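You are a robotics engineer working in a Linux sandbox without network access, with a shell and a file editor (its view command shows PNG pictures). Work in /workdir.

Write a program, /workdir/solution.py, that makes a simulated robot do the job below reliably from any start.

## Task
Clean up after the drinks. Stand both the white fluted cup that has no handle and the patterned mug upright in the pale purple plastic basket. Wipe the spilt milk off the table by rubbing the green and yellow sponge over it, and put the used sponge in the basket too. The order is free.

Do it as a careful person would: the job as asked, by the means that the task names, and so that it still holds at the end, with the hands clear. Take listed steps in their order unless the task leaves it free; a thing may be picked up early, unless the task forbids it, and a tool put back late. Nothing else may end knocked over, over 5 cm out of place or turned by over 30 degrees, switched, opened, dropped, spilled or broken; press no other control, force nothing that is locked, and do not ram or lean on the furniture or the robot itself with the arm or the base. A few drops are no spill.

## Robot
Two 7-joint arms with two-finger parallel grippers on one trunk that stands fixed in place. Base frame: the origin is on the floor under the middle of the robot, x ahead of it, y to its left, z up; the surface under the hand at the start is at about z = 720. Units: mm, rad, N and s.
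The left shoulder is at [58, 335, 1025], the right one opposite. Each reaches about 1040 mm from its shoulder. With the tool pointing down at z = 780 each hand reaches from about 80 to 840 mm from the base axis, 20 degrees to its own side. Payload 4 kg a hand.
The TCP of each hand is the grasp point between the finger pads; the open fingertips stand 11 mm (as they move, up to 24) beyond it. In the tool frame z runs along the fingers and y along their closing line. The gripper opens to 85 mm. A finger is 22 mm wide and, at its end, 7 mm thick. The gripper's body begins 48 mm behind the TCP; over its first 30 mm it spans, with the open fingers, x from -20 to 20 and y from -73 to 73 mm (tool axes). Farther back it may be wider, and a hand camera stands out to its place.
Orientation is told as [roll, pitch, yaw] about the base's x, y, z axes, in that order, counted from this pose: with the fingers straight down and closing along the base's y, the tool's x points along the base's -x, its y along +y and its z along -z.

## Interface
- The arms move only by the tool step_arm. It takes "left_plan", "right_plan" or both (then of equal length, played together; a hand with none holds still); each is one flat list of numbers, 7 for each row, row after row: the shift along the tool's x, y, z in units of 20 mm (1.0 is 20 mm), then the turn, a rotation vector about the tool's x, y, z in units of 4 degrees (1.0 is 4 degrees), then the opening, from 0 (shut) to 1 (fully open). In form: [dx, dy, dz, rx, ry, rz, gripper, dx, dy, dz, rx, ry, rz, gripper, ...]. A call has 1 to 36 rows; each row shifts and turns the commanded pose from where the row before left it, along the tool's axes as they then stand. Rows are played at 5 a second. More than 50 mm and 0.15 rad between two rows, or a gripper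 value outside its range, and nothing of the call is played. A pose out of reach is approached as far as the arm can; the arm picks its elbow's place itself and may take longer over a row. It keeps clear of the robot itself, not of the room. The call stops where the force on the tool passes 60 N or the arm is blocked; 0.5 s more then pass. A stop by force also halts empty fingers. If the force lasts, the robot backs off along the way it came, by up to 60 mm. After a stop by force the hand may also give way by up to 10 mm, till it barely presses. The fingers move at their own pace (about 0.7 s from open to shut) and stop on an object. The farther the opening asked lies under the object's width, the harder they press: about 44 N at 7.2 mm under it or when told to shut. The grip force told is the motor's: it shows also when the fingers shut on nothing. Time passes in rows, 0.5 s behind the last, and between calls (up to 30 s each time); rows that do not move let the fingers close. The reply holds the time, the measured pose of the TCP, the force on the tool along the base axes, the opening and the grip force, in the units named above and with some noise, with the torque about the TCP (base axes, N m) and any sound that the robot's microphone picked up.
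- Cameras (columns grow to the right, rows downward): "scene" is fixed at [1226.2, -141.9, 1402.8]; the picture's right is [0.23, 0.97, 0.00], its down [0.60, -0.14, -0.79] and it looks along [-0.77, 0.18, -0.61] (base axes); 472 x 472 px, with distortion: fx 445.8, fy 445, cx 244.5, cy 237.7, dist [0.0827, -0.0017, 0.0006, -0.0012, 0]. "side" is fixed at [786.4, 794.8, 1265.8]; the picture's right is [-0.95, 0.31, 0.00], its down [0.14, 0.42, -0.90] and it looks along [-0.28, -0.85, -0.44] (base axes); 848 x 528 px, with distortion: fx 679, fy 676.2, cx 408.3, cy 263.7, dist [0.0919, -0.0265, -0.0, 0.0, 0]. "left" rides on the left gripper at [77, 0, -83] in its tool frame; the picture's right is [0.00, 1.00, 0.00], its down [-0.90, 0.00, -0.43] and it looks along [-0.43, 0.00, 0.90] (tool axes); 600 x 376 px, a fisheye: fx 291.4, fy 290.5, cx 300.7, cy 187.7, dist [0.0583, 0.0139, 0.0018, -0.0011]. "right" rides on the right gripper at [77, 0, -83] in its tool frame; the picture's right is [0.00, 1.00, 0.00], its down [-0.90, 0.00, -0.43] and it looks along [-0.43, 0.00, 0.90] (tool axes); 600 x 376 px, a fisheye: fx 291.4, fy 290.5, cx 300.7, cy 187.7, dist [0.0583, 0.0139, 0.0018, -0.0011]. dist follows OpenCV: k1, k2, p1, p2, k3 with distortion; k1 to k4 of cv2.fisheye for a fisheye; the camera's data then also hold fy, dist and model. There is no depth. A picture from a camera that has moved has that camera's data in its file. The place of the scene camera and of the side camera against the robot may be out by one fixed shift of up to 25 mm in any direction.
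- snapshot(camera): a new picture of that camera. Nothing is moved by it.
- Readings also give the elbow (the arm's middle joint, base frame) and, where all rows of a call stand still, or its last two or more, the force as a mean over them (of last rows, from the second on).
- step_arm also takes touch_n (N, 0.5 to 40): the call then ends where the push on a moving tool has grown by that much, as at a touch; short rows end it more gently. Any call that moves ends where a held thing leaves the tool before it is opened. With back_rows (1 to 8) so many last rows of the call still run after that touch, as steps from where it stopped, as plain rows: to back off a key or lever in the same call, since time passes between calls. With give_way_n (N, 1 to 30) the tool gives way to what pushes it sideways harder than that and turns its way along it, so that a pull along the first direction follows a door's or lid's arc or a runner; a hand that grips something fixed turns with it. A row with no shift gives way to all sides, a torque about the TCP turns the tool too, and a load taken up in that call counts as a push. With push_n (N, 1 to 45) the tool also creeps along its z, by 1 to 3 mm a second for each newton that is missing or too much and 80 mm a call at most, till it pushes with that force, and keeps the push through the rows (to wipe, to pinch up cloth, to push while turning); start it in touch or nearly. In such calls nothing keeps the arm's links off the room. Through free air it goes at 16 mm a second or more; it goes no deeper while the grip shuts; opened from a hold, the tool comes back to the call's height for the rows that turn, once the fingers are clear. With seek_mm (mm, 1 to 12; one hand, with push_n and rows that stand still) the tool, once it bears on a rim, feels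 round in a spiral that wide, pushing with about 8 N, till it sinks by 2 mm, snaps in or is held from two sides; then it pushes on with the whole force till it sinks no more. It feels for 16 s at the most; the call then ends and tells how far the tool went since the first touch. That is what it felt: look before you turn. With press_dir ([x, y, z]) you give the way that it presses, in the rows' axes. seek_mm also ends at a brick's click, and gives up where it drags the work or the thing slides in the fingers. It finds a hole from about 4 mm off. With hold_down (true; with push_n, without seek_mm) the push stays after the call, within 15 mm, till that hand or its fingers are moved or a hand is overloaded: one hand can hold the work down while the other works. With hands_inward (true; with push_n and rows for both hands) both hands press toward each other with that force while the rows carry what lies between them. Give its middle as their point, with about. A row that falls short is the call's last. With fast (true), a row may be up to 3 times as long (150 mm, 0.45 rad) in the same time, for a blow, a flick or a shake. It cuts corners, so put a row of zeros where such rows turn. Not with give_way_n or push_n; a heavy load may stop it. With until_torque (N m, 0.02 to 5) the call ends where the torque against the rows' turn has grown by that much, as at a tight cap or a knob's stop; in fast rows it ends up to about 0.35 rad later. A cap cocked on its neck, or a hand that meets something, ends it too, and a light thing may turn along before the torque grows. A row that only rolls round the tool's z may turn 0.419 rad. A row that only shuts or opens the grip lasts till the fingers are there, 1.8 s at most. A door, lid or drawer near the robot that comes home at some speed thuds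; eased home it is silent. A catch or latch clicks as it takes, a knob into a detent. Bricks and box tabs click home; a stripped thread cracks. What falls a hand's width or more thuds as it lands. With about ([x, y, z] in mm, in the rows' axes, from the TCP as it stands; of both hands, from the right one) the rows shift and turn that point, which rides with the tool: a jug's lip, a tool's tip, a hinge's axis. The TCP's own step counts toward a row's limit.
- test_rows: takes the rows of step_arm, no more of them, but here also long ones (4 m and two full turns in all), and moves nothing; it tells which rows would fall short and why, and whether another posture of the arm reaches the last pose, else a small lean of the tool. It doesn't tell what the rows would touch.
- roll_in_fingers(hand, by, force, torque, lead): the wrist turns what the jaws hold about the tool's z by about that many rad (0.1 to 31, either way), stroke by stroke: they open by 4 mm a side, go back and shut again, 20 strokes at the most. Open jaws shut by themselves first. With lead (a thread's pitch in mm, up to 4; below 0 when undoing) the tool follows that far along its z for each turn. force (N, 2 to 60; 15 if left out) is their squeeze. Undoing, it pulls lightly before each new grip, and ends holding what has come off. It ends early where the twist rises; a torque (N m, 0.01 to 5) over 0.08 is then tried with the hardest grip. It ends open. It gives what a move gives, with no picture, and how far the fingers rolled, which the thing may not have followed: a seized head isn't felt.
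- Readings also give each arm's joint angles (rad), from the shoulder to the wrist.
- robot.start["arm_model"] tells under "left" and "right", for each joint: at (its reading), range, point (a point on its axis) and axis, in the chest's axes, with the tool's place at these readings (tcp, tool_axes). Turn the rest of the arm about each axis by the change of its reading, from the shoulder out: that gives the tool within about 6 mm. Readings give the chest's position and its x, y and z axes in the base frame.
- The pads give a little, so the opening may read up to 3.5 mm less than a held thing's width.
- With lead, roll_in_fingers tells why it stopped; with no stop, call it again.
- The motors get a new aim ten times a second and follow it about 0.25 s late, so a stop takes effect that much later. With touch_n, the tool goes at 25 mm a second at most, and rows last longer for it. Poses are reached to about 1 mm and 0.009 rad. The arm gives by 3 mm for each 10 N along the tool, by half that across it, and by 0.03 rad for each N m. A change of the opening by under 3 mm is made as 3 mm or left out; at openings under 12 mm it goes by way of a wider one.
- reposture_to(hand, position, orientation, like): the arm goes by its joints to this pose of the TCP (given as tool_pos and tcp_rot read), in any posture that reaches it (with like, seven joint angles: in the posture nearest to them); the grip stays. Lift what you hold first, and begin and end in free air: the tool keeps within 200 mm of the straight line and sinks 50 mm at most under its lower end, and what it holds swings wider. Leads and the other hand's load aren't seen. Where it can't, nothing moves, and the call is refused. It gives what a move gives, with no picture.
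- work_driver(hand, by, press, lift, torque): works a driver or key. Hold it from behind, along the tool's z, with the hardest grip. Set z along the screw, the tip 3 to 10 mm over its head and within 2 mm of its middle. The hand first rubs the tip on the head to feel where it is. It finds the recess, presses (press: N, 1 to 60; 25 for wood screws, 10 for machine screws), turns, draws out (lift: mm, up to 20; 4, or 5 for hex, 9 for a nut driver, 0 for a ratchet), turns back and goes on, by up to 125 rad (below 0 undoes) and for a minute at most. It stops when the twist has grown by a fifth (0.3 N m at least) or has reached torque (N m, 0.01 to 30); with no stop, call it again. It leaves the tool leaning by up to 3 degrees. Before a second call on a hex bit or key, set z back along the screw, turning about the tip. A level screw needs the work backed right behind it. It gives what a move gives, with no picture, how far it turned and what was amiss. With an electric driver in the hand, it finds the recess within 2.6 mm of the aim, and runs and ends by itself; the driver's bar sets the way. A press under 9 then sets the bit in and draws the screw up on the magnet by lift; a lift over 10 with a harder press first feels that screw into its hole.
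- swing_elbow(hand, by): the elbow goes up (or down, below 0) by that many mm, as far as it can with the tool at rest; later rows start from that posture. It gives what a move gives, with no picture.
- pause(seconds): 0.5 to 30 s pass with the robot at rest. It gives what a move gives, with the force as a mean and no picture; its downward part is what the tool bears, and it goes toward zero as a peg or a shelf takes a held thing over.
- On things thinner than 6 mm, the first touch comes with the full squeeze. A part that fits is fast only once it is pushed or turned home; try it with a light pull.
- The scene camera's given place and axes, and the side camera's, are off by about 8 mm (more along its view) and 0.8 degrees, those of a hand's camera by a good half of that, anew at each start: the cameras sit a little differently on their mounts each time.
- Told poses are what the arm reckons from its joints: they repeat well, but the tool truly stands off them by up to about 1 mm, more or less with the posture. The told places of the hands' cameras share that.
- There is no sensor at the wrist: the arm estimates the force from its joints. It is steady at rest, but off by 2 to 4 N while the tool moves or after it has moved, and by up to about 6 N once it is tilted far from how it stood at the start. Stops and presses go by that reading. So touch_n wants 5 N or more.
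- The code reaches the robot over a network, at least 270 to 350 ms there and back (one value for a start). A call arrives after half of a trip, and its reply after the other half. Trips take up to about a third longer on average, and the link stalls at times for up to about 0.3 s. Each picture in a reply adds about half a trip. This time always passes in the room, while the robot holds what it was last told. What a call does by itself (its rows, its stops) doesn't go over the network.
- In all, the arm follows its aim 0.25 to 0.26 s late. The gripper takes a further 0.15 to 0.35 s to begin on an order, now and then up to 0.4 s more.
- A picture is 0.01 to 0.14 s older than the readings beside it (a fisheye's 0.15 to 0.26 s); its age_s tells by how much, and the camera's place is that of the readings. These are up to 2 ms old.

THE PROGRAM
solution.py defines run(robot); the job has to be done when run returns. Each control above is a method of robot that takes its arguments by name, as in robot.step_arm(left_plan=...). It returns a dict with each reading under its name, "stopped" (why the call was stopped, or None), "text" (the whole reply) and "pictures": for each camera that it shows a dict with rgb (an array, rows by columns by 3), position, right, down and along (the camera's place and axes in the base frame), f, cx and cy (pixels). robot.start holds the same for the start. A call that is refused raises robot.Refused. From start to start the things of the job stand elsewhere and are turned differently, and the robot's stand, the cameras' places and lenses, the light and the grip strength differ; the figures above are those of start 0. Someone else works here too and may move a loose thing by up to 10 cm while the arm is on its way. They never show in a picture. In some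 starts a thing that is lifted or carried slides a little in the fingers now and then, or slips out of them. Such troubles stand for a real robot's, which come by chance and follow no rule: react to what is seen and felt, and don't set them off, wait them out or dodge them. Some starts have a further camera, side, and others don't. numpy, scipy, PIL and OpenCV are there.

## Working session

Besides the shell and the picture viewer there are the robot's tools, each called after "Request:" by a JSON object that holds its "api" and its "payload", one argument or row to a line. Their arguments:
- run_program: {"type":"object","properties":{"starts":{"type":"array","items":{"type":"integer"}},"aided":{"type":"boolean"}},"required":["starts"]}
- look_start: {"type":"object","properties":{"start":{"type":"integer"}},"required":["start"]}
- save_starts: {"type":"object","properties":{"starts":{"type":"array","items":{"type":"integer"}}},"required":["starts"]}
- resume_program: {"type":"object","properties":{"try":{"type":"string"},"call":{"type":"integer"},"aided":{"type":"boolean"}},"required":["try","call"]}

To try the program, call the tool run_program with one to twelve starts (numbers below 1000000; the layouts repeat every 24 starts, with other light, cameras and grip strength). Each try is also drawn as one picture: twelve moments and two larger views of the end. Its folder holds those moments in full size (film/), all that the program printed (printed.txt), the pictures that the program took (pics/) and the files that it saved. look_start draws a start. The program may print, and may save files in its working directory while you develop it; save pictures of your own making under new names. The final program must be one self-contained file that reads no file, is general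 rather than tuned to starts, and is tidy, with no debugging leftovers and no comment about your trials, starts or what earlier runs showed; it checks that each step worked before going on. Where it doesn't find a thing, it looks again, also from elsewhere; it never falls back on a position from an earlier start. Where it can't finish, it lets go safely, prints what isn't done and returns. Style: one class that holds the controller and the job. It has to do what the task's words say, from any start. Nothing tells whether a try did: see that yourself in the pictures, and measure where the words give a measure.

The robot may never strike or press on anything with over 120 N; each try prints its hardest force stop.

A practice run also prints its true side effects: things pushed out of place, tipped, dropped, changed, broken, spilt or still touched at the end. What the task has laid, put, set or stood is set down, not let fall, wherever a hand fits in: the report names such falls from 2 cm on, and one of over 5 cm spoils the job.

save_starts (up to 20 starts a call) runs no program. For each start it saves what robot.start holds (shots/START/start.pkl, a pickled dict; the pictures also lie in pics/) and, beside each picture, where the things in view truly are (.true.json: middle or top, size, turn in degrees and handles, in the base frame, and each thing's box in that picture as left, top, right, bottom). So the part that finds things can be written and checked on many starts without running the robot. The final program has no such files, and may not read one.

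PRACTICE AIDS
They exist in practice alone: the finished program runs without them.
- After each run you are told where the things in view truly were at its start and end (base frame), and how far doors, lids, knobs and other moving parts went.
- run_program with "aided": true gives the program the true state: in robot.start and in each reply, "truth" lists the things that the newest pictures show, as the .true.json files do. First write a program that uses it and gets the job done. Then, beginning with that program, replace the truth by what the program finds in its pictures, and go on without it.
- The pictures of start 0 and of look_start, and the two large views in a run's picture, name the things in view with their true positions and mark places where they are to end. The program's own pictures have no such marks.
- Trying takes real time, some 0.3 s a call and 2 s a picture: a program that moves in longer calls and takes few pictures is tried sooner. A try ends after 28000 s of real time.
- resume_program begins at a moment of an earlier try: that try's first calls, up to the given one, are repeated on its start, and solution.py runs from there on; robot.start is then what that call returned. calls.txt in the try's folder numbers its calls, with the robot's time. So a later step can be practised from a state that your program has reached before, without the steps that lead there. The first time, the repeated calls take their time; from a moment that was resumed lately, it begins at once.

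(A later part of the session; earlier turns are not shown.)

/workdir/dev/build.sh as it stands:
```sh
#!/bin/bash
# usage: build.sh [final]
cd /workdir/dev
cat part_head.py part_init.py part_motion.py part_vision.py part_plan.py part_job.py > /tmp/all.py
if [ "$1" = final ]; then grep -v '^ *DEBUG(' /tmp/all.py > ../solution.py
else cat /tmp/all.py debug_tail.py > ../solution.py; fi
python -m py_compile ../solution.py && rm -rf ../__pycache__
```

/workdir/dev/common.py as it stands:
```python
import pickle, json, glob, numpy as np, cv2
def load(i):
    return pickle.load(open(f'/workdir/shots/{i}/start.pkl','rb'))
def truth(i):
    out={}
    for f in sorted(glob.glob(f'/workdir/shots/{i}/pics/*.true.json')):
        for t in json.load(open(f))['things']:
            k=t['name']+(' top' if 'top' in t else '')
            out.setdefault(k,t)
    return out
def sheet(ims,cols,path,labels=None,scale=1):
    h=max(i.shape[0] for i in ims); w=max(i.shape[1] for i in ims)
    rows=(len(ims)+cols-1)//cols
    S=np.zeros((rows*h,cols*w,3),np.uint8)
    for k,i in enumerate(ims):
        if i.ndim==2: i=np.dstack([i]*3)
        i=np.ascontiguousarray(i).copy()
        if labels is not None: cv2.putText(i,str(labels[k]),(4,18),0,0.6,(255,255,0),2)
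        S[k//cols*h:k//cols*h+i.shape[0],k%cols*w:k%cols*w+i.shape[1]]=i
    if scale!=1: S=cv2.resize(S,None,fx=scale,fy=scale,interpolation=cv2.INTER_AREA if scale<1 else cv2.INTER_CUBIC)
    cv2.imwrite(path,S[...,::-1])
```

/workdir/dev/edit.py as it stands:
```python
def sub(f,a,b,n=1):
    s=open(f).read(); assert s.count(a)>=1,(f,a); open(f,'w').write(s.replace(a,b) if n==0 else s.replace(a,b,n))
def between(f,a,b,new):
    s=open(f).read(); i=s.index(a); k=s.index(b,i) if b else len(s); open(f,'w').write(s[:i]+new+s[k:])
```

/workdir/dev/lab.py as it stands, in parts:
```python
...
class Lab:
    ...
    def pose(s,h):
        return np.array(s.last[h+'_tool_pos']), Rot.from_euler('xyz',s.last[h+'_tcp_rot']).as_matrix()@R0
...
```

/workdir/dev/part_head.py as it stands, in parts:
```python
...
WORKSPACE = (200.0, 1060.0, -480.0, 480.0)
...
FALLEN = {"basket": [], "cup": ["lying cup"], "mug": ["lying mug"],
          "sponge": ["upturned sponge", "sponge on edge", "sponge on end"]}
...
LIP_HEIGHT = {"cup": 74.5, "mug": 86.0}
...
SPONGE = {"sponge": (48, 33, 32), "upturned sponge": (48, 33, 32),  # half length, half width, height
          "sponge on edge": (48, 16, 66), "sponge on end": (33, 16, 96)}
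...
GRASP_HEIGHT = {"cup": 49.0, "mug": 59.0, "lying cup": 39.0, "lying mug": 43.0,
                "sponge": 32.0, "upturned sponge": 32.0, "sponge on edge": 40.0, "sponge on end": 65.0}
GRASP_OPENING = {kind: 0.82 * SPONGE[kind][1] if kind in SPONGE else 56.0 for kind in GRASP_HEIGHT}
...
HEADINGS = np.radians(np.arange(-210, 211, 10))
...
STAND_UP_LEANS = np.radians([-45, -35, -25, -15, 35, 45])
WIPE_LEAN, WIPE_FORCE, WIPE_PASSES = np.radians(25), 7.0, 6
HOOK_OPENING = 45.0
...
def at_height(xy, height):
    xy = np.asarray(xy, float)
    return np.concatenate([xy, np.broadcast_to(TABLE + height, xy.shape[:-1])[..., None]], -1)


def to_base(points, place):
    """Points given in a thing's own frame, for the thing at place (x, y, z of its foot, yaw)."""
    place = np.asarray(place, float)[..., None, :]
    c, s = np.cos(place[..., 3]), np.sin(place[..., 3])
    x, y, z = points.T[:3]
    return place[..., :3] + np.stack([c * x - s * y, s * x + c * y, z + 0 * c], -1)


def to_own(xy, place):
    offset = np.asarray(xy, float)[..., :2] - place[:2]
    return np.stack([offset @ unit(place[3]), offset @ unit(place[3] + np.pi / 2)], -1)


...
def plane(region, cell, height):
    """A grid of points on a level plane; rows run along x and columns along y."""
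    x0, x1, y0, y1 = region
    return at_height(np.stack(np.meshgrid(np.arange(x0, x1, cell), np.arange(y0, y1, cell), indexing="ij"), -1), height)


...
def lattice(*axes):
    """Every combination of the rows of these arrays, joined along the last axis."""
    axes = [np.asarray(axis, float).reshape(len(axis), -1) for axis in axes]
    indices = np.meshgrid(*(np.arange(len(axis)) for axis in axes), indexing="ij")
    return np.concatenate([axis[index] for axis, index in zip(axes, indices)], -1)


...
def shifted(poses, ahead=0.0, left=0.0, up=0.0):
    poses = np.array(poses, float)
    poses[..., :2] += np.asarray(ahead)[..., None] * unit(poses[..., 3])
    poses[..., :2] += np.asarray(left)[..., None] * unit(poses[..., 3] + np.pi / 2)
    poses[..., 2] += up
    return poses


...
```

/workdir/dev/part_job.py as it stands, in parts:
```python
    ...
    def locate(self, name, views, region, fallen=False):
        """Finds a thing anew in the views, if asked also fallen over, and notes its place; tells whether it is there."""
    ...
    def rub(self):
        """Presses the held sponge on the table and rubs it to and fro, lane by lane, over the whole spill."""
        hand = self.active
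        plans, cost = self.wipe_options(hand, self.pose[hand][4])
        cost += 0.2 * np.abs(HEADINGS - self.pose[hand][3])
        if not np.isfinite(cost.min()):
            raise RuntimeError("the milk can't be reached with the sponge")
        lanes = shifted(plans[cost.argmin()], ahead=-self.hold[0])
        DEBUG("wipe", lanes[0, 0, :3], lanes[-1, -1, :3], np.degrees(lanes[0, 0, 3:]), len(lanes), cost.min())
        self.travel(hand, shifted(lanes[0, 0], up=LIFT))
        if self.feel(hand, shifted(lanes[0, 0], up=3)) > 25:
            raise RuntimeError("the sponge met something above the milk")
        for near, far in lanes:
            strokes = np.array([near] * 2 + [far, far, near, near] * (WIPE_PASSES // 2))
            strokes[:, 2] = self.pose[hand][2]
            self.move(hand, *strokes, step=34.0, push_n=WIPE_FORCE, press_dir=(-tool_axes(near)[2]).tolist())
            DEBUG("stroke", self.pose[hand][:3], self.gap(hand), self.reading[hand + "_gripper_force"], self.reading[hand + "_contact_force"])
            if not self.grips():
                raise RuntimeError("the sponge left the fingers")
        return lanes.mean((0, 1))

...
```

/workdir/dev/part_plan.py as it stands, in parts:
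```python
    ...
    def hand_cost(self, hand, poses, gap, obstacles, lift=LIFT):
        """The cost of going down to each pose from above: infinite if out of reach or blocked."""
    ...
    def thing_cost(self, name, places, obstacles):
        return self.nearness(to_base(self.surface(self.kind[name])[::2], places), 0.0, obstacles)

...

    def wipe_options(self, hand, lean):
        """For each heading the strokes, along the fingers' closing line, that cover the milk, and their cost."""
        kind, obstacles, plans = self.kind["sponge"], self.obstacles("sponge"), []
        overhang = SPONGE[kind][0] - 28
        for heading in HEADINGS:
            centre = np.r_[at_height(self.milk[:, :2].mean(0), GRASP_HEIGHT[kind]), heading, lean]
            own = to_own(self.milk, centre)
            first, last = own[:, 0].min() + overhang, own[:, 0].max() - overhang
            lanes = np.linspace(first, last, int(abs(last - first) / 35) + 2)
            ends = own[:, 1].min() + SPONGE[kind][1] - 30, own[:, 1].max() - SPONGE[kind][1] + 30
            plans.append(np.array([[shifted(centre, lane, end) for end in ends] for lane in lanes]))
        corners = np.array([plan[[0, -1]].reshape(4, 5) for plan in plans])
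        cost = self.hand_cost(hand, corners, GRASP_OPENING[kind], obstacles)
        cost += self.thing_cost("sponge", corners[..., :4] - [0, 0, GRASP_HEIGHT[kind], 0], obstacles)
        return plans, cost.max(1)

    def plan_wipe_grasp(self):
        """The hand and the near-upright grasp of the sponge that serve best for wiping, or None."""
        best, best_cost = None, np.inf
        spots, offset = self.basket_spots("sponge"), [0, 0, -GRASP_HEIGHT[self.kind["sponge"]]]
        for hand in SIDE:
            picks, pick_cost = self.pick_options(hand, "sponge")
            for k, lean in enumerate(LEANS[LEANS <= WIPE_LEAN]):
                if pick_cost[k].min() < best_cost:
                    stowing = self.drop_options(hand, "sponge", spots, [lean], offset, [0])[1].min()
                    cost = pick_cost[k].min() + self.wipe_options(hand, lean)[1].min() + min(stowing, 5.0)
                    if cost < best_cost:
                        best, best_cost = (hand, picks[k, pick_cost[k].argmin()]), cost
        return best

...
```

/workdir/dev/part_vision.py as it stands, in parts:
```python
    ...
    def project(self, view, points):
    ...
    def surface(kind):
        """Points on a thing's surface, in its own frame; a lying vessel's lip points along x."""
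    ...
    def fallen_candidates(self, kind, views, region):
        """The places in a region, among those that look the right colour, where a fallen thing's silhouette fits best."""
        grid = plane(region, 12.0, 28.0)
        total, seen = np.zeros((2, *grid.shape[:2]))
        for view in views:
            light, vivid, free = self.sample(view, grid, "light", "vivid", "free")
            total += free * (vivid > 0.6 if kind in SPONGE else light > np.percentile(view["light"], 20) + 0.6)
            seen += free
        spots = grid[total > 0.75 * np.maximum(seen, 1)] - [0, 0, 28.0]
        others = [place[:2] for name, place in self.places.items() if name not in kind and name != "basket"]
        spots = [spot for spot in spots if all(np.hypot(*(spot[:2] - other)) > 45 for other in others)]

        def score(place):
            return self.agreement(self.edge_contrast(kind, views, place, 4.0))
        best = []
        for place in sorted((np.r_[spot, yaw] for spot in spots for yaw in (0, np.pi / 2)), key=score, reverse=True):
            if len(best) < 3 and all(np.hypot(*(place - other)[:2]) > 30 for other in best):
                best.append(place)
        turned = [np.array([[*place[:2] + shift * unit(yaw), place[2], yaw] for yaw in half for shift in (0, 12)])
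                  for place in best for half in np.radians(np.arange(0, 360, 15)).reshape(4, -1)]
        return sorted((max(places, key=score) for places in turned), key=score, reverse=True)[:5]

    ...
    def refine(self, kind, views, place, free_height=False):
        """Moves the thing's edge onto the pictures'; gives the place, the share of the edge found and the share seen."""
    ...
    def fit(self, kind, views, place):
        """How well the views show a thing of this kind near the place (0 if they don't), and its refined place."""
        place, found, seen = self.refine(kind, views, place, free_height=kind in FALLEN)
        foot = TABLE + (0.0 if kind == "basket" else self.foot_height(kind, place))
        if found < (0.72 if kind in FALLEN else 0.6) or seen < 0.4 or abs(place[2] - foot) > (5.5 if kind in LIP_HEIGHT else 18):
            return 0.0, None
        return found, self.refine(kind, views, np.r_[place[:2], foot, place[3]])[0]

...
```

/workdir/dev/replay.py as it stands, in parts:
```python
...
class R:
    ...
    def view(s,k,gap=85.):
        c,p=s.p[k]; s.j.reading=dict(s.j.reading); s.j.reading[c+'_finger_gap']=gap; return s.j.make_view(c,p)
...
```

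View /workdir/dev/a.png

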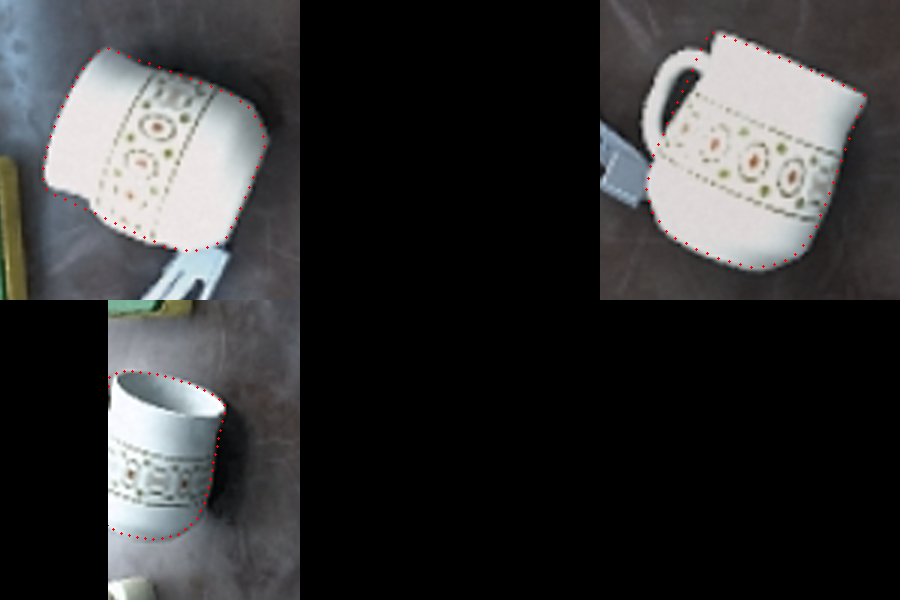

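```bash
cd /workdir/dev; python - <<'E'
from edit import *
between('part_vision.py','        hull = cv2.convexHull(np.float32(self.project(view, to_base(self.surface(kind), place))))[:, 0]','        step = width * max(along','''        projected = self.project(view, to_base(self.surface(kind), place))
        hull = cv2.convexHull(np.float32(projected))[:, 0]
        along = np.cumsum(np.linalg.norm(hull - np.roll(hull, 1, 0), axis=1))
        marks = np.linspace(0, along[-1], 60, endpoint=False)
        pixels = np.stack([np.interp(marks, along, axis, period=along[-1] + 1e-6) for axis in hull.T], -1)
        normals = (np.roll(pixels, -1, 0) - np.roll(pixels, 1, 0))[:, ::-1] * [1, -1]
        if kind not in SPONGE:
            pixels = projected[cKDTree(projected).query(pixels)[1]]
''')
E
./build.sh; cat > t13.py <<'E'
from replay import *
r=R('008_start18'); j=r.j
for n in FALLEN: j.locate(n,r.survey,WORKSPACE)
j.places.pop('mug'); j.places.pop('cup')
vs=[r.view(k) for k in (75,76,79,80,82,83)]
j.locate('cup',vs,WORKSPACE)
def raw(j,kind,vs):
    t=time.time()
    out=[j.refine(kind,vs,p) for p in j.fallen_candidates(kind,vs,WORKSPACE)]
    print(kind,' | '.join('%s %.2f %.1f'%(p[[0,1,3]].round(1),f,s) for p,f,s in out),'%.1fs'%(time.time()-t))
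raw(j,'lying mug',vs); raw(j,'lying cup',vs)
for run in ('008_start18','008_start7','008_start0','008_start21','008_start4'):
    r=R(run); j=r.j
    for n in FALLEN: j.locate(n,r.survey,WORKSPACE)
    print(run,{k:v[:2].round() for k,v in j.places.items()})
    j.places['x']=j.places['mug']; j.places['y']=j.places['cup']; j.places['z']=j.places['sponge']
    for kind in ('lying mug','lying cup','upturned sponge','sponge on edge'): raw(j,kind,r.survey)
E
python t13.py
```

```text
lying mug [725.7 288.7   0.1] 0.57 2.6 | [729.3 286.6   5.9] 0.55 2.6 | [874.8 442.6   0. ] 0.25 1.0 | [612.  119.    1.5] 0.33 3.0 | [712.9 300.8   2.2] 0.43 2.5 4.0s
lying cup [713.5 293.4   0.2] 0.45 2.6 | [712.7 283.9   2.4] 0.55 2.7 | [715.5 290.3   6.2] 0.40 2.7 | [707.5 290.6   3.2] 0.37 2.6 | [603.   68.8   3.6] 0.42 2.5 3.8s
008_start18 {'basket': array([378., -51.]), 'cup': array([580., 233.]), 'mug': array([ 952., -125.]), 'sponge': array([834., 337.])}
lying mug [616.  108.5   0.3] 0.36 4.3 | [585.7 111.3   3.3] 0.41 4.6 | [616.  109.    6.5] 0.36 4.3 | [586.4 112.1   2.3] 0.32 4.6 | [ 419.5 -125.7    1.8] 0.24 5.2 8.1s
lying cup [586.1 110.3   3.3] 0.37 4.8 | [586.1 110.4   3.3] 0.37 4.8 | [611.1 110.2  -0.1] 0.33 4.4 | [610.8  99.    4.6] 0.25 4.3 | [581.8 244.2   1.5] 0.44 6.5 4.6s
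upturned sponge [849.2 322.7   3.1] 0.44 3.7 | [818.9 323.6  -0. ] 0.44 3.9 | [849.3 322.9   6.3] 0.44 3.7 | [817.9 292.6   4.1] 0.23 3.7 | [818.8 323.7   6.2] 0.44 3.9 1.1s
sponge on edge [848.4 305.9   3.1] 0.39 3.6 | [848.9 306.5   3.2] 0.39 3.6 | [809.2 308.1  -0.1] 0.35 3.9 | [809.2 308.2   3. ] 0.35 3.9 | [848.3 305.7   0. ] 0.39 3.6 0.9s
008_start7 {'basket': array([404., -97.]), 'cup': array([478., 360.]), 'mug': array([800.,  77.]), 'sponge': array([901., 247.])}
lying mug [549.2 161.9   2.1] 0.30 6.2 | [565.5 143.4   5.5] 0.32 6.2 | [551.3 169.6   1.5] 0.29 6.2 | [570.3 155.    0.4] 0.30 6.0 | [343.  -83.2   1.3] 0.23 4.9 5.4s
lying cup [474.4 369.7   1.9] 0.43 5.3 | [551.5 153.2   3.3] 0.32 6.1 | [564.7 151.7   0.7] 0.36 6.2 | [474.2 370.9   5.1] 0.37 5.3 | [560.8 153.5   6. ] 0.31 6.1 6.5s
upturned sponge [902.  247.6   1.5] 0.99 4.0 | [916.6 207.9   5.5] 0.22 4.0 | [914.9 232.6   3.1] 0.43 4.0 | [915.  232.6  -0.1] 0.43 4.0 1.1s
sponge on edge [913.4 215.7   3.1] 0.34 4.0 | [913.  215.6   6.2] 0.34 4.0 | [913.3 215.7   3.1] 0.34 4.0 | [913.2 215.7  -0.1] 0.34 4.0 1.4s
008_start0 {'basket': array([328., -88.]), 'cup': array([665., 170.]), 'mug': array([ 827., -176.]), 'sponge': array([594., 268.])}
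lying mug [351.3 -44.3   0.2] 0.30 4.8 | [351.3 -44.3   6.5] 0.30 4.8 | [571.8 133.7   0.2] 0.25 6.1 | [547.2 161.1   2.1] 0.28 6.3 | [560.5 139.4   5.5] 0.34 6.3 5.5s
lying cup [667.1 180.4   1.4] 0.42 5.0 | [667.1 180.4   1.4] 0.42 5.0 | [549.4 136.9   3.9] 0.35 6.2 | [548.7 157.7   2.3] 0.36 6.3 | [564.8 143.7   5.4] 0.32 6.3 5.9s
upturned sponge [594.6 267.8   6.2] 0.97 6.5 | [594.6 267.8  -0.1] 0.97 6.5 | [594.5 267.8   3.1] 0.97 6.5 | [594.6 267.8   3.1] 0.97 6.5 | [594.5 267.8   3.1] 0.97 6.5 2.3s
sponge on edge [565.5 285.1   4.6] 0.37 6.3 | [573.8 252.1  -0.1] 0.38 6.6 | [592.7 250.9   3.1] 0.59 6.5 | [592.8 250.9   3.1] 0.59 6.5 | [592.9 251.    6.2] 0.59 6.5 1.3s
008_start21 {'basket': array([800., 202.]), 'cup': array([576., -50.]), 'mug': array([386.,  50.]), 'sponge': array([ 498., -207.])}
lying mug [680.7 -55.7   4. ] 0.38 3.5 | [682.6 -43.6   2.2] 0.35 3.5 | [730.4 165.1   6. ] 0.32 4.3 | [732.6 165.7  -0.1] 0.31 4.2 | [691.6 -39.7   1.9] 0.34 3.6 5.3s
lying cup [684.2 -59.8   3.6] 0.39 3.6 | [693.1 -51.2   0.8] 0.33 3.7 | [714.9 166.8   2.7] 0.36 4.1 | [715.5 175.6   0.2] 0.29 4.3 | [714.  168.7   6. ] 0.33 4.3 5.8s
upturned sponge [ 477.8 -212.6   -0.5] 0.46 5.9 | [ 497.5 -206.8    1.1] 0.99 6.1 | [ 497.6 -206.8    1.1] 0.99 6.2 | [ 516.9 -200.9    2.6] 0.37 6.4 | [ 477.5 -212.5    5.8] 0.46 5.9 1.2s
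sponge on edge [ 497.4 -174.8    5.9] 0.35 5.9 | [ 482.  -200.1    4.3] 0.45 5.7 | [ 497.5 -174.9    2.7] 0.35 5.9 | [ 476.3 -232.4    0.4] 0.20 6.0 | [ 521.4 -186.8    2.7] 0.28 6.3 1.2s
008_start4 {'basket': array([ 403., -202.]), 'cup': array([495., 196.]), 'mug': array([845., -55.]), 'sponge': array([777., 213.])}
lying mug [555.4  66.1   1.4] 0.35 5.7 | [555.6  69.    1.2] 0.34 5.7 | [565.5  44.7   5.3] 0.37 5.2 | [ 326.5 -168.6    1.8] 0.30 5.0 | [ 345.4 -161.1    0.4] 0.35 5.0 7.1s
lying cup [552.1  68.7   1.5] 0.40 5.7 | [493.4 207.1   1.7] 0.50 6.3 | [554.1  68.4   1.4] 0.39 5.7 | [546.2  52.5   4.3] 0.38 5.7 | [556.2  56.6   5.1] 0.38 5.5 6.7s
upturned sponge [755.3 210.5  -0.7] 0.40 4.3 | [769.8 174.2   1.9] 0.23 4.0 | [776.2 212.7   4. ] 0.99 4.0 | [776.3 212.7   0.9] 0.99 4.0 | [776.2 212.7   0.9] 0.99 4.0 3.0s
sponge on edge [765.8 180.2   2.5] 0.36 4.0 | [765.8 180.    5.6] 0.36 4.0 | [762.3 223.3   0.9] 0.48 4.0 | [740.7 201.2   5.6] 0.34 4.4 | [740.4 201.2   2.4] 0.34 4.4 2.4s
```

```bash
cd /workdir/dev; python - <<'E'
from edit import *
between('part_vision.py','        turned = [np.array([[*place[:2] + shift','        return sorted((max','''        shifts = lattice([-12, 0, 12], [-12, 0, 12], [0]).reshape(-1, 3)
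        turned = [lattice(place[:3] + shifts, yaws).reshape(-1, 4)
                  for place in best for yaws in np.radians(np.arange(0, 360, 18)).reshape(4, -1)]
''')
sub('part_vision.py','grid = plane(region, 12.0, 28.0)','grid = plane(region, 15.0, 28.0)')
E
./build.sh; cat > t13.py <<'E'
from replay import *
r=R('008_start18'); j=r.j
for n in FALLEN: j.locate(n,r.survey,WORKSPACE)
j.places.pop('mug'); j.places.pop('cup')
vs=[r.view(k) for k in (75,76,79,80,82,83)]
j.locate('cup',vs,WORKSPACE)
def raw(j,kind,vs):
    t=time.time()
    out=[j.refine(kind,vs,p) for p in j.fallen_candidates(kind,vs,WORKSPACE)]
    print(kind,' | '.join('%s %.2f %.1f'%(p[[0,1,3]].round(1),f,s) for p,f,s in out),'%.1fs'%(time.time()-t))
print(j.refine('lying mug',vs,np.array([723.8,275.5,720,-.4])))
raw(j,'lying mug',vs); raw(j,'lying cup',vs)
for v in vs: raw(j,'lying mug',[v])
E
python t13.py
```

```text
(array([723.47, 274.55, 720.  ,  -0.41]), np.float64(0.7527373899896461), np.float64(2.7333333333333334))
lying mug [723.4 274.6   5.9] 0.75 2.7 | [723.6 274.4  -0.4] 0.75 2.7 | [717.7 281.    2.7] 0.38 2.7 | [606.5 119.5   1.6] 0.32 3.1 | [710.  282.5   3.6] 0.39 2.5 4.4s
lying cup [712.6 283.8   2.4] 0.55 2.7 | [725.3 274.6   5.9] 0.56 2.8 | [714.8 280.2   0. ] 0.48 2.8 | [236.2  29.    1.6] 0.44 2.6 | [710.  288.3   3.5] 0.34 2.6 4.5s
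lying mug [723.1 274.1   5.9] 0.85 1.0 | [724.8 286.3  -0. ] 0.62 1.0 | [597.  137.9   1.8] 0.59 1.0 | [606.7 124.6   1. ] 0.54 1.0 | [712.  291.5   2.2] 0.46 0.9 0.6s
lying mug [404.8 -39.4   0.3] 0.47 0.9 | [382.5 -40.    3.2] 0.40 0.8 | [381.1 -26.2   1.5] 0.43 0.8 | [458.3 -18.3   1.5] 0.40 0.7 | [391.1 -25.    1.1] 0.41 0.8 1.0s
lying mug [723.8 275.1   5.9] 0.94 1.0 | [724.4 281.6  -0. ] 0.58 1.0 | [718.3 293.2   1.4] 0.36 1.0 | [712.5 266.7   4.3] 0.58 1.0 | [ 677.5 -191.5   -0.2] 0.39 1.0 0.5s
lying mug [922.6 324.7   0.9] 0.47 0.6 | [905.7 313.7   4.3] 0.46 0.6 | [927.2 322.2   0.3] 0.57 0.6 | [925.8 286.2  -0.3] 0.43 0.8 | [907.9 342.9   1.8] 0.46 0.6 0.6s
lying mug [ 487.8 -215.4    0. ] 0.53 1.0 | [594.5 430.8   3.4] 0.31 0.4 | [579.5 421.9   2.8] 0.31 0.5 | [ 474.8 -219.9    5.7] 0.43 0.9 | [587.8 454.6   2.1] 0.31 0.5 1.1s
lying mug [617.   61.8   6.2] 0.59 0.6 | [622.9  74.1   0.2] 0.64 0.6 | [517.8 321.5   0.5] 0.51 0.5 | [497.5 313.8   4. ] 0.49 0.4 | [529.6 333.8   5.3] 0.44 0.3 1.3s
```

```bash
cd /workdir/dev; python - <<'E'
from edit import *
between('part_plan.py','    def wipe_options(','    def plan_wipe_grasp','''    def wipe_options(self, hand, lean):
        """For each heading and each margin round the milk, the strokes along the fingers' closing line that cover it;
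        and their costs."""
        kind, obstacles, plans = self.kind["sponge"], self.obstacles("sponge"), []
        headings, margins = lattice(HEADINGS, WIPE_MARGINS).reshape(-1, 2).T
        for heading, margin in zip(headings, margins):
            centre = np.r_[at_height(self.milk[:, :2].mean(0), GRASP_HEIGHT[kind]), heading, lean]
            own, inset = to_own(self.milk, centre), np.array(SPONGE[kind][:2]) - margin
            first, last = own.min(0) + inset, own.max(0) - inset
            lanes = np.linspace(first[0], last[0], int(abs(last[0] - first[0]) / 35) + 2)
            plans.append(np.array([[shifted(centre, lane, end) for end in (first[1], last[1])] for lane in lanes]))
        corners = np.array([plan[[0, -1]].reshape(4, 5) for plan in plans])
        cost = self.hand_cost(hand, corners, GRASP_OPENING[kind], obstacles)
        cost += self.thing_cost("sponge", corners[..., :4] - [0, 0, GRASP_HEIGHT[kind], 0], obstacles)
        return plans, cost.max(1) + (max(WIPE_MARGINS) - margins) / 3 + 0.2 * np.abs(headings - self.pose[hand][3])

''')
sub('part_job.py','''        cost += 0.2 * np.abs(HEADINGS - self.pose[hand][3])
        if not np.isfinite(cost.min())''','''        if not np.isfinite(cost.min())''')
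sub('part_head.py','WIPE_LEAN, WIPE_FORCE, WIPE_PASSES = np.radians(25), 7.0, 6','WIPE_LEAN, WIPE_FORCE, WIPE_PASSES, WIPE_MARGINS = np.radians(25), 7.0, 6, (29, 18, 8)')
sub('part_vision.py','''        if found < (0.72 if kind in FALLEN else 0.6) or seen < 0.4 or abs(place[2] - foot) > (5.5 if kind in LIP_HEIGHT else 18):
''','''        least_found, least_seen = (0.72, 0.4) if kind in FALLEN else (0.65, 0.7)
        if found < least_found or seen < least_seen or abs(place[2] - foot) > (5.5 if kind in LIP_HEIGHT else 18):
''')
E
./build.sh; python t6.py 2 17 0 5; for r in 007_start2 008_start17; do grep survey ../runs/$r/log.txt | head -1; done
```

```text
2 cup l(451 316 h-30 l0)(543 -44 h-30 l0) c0.7 mug r(692 -170 h20 l0)(441 -46 h30 l0) c0.4 HOOK l(913 194 h-15 l36)(749 238 h-15 l16) sp l(696 252 h-106 l8)(494 -170 h-110 l8) c0.1 3s
17 cup l(643 -232 h-40 l24)(758 210 h20 l24) c0.7 mug l(353 226 h-40 l0)(658 228 h20 l0) c0.3 FETCH l(378 -168 h26 l0)(410 -60 h30 l0) c0.0 sponge NONE 4s
0 cup l(665 170 h-30 l8)(384 -155 h-30 l8) c0.3 RELAY r(829 -176 h0 l24)(710 -60 h0 l24) c0.7 mug r(710 -60 h0 l8)(282 -162 h150 l8) c1.1 sp l(595 269 h-5 l0)(324 -34 h0 l0) c0.0 3s
5 cup l(725 97 h-30 l16)(529 -232 h-30 l16) c0.4 mug r(762 -189 h20 l8)(427 -230 h140 l8) c0.6 sp l(854 158 h5 l24)(500 -106 h0 l24) c0.7 1s
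 13.0 survey [550.5, 151.9, 720.5] 1859
 12.0 survey [647.9, -102.8, 720.5] 1350
```

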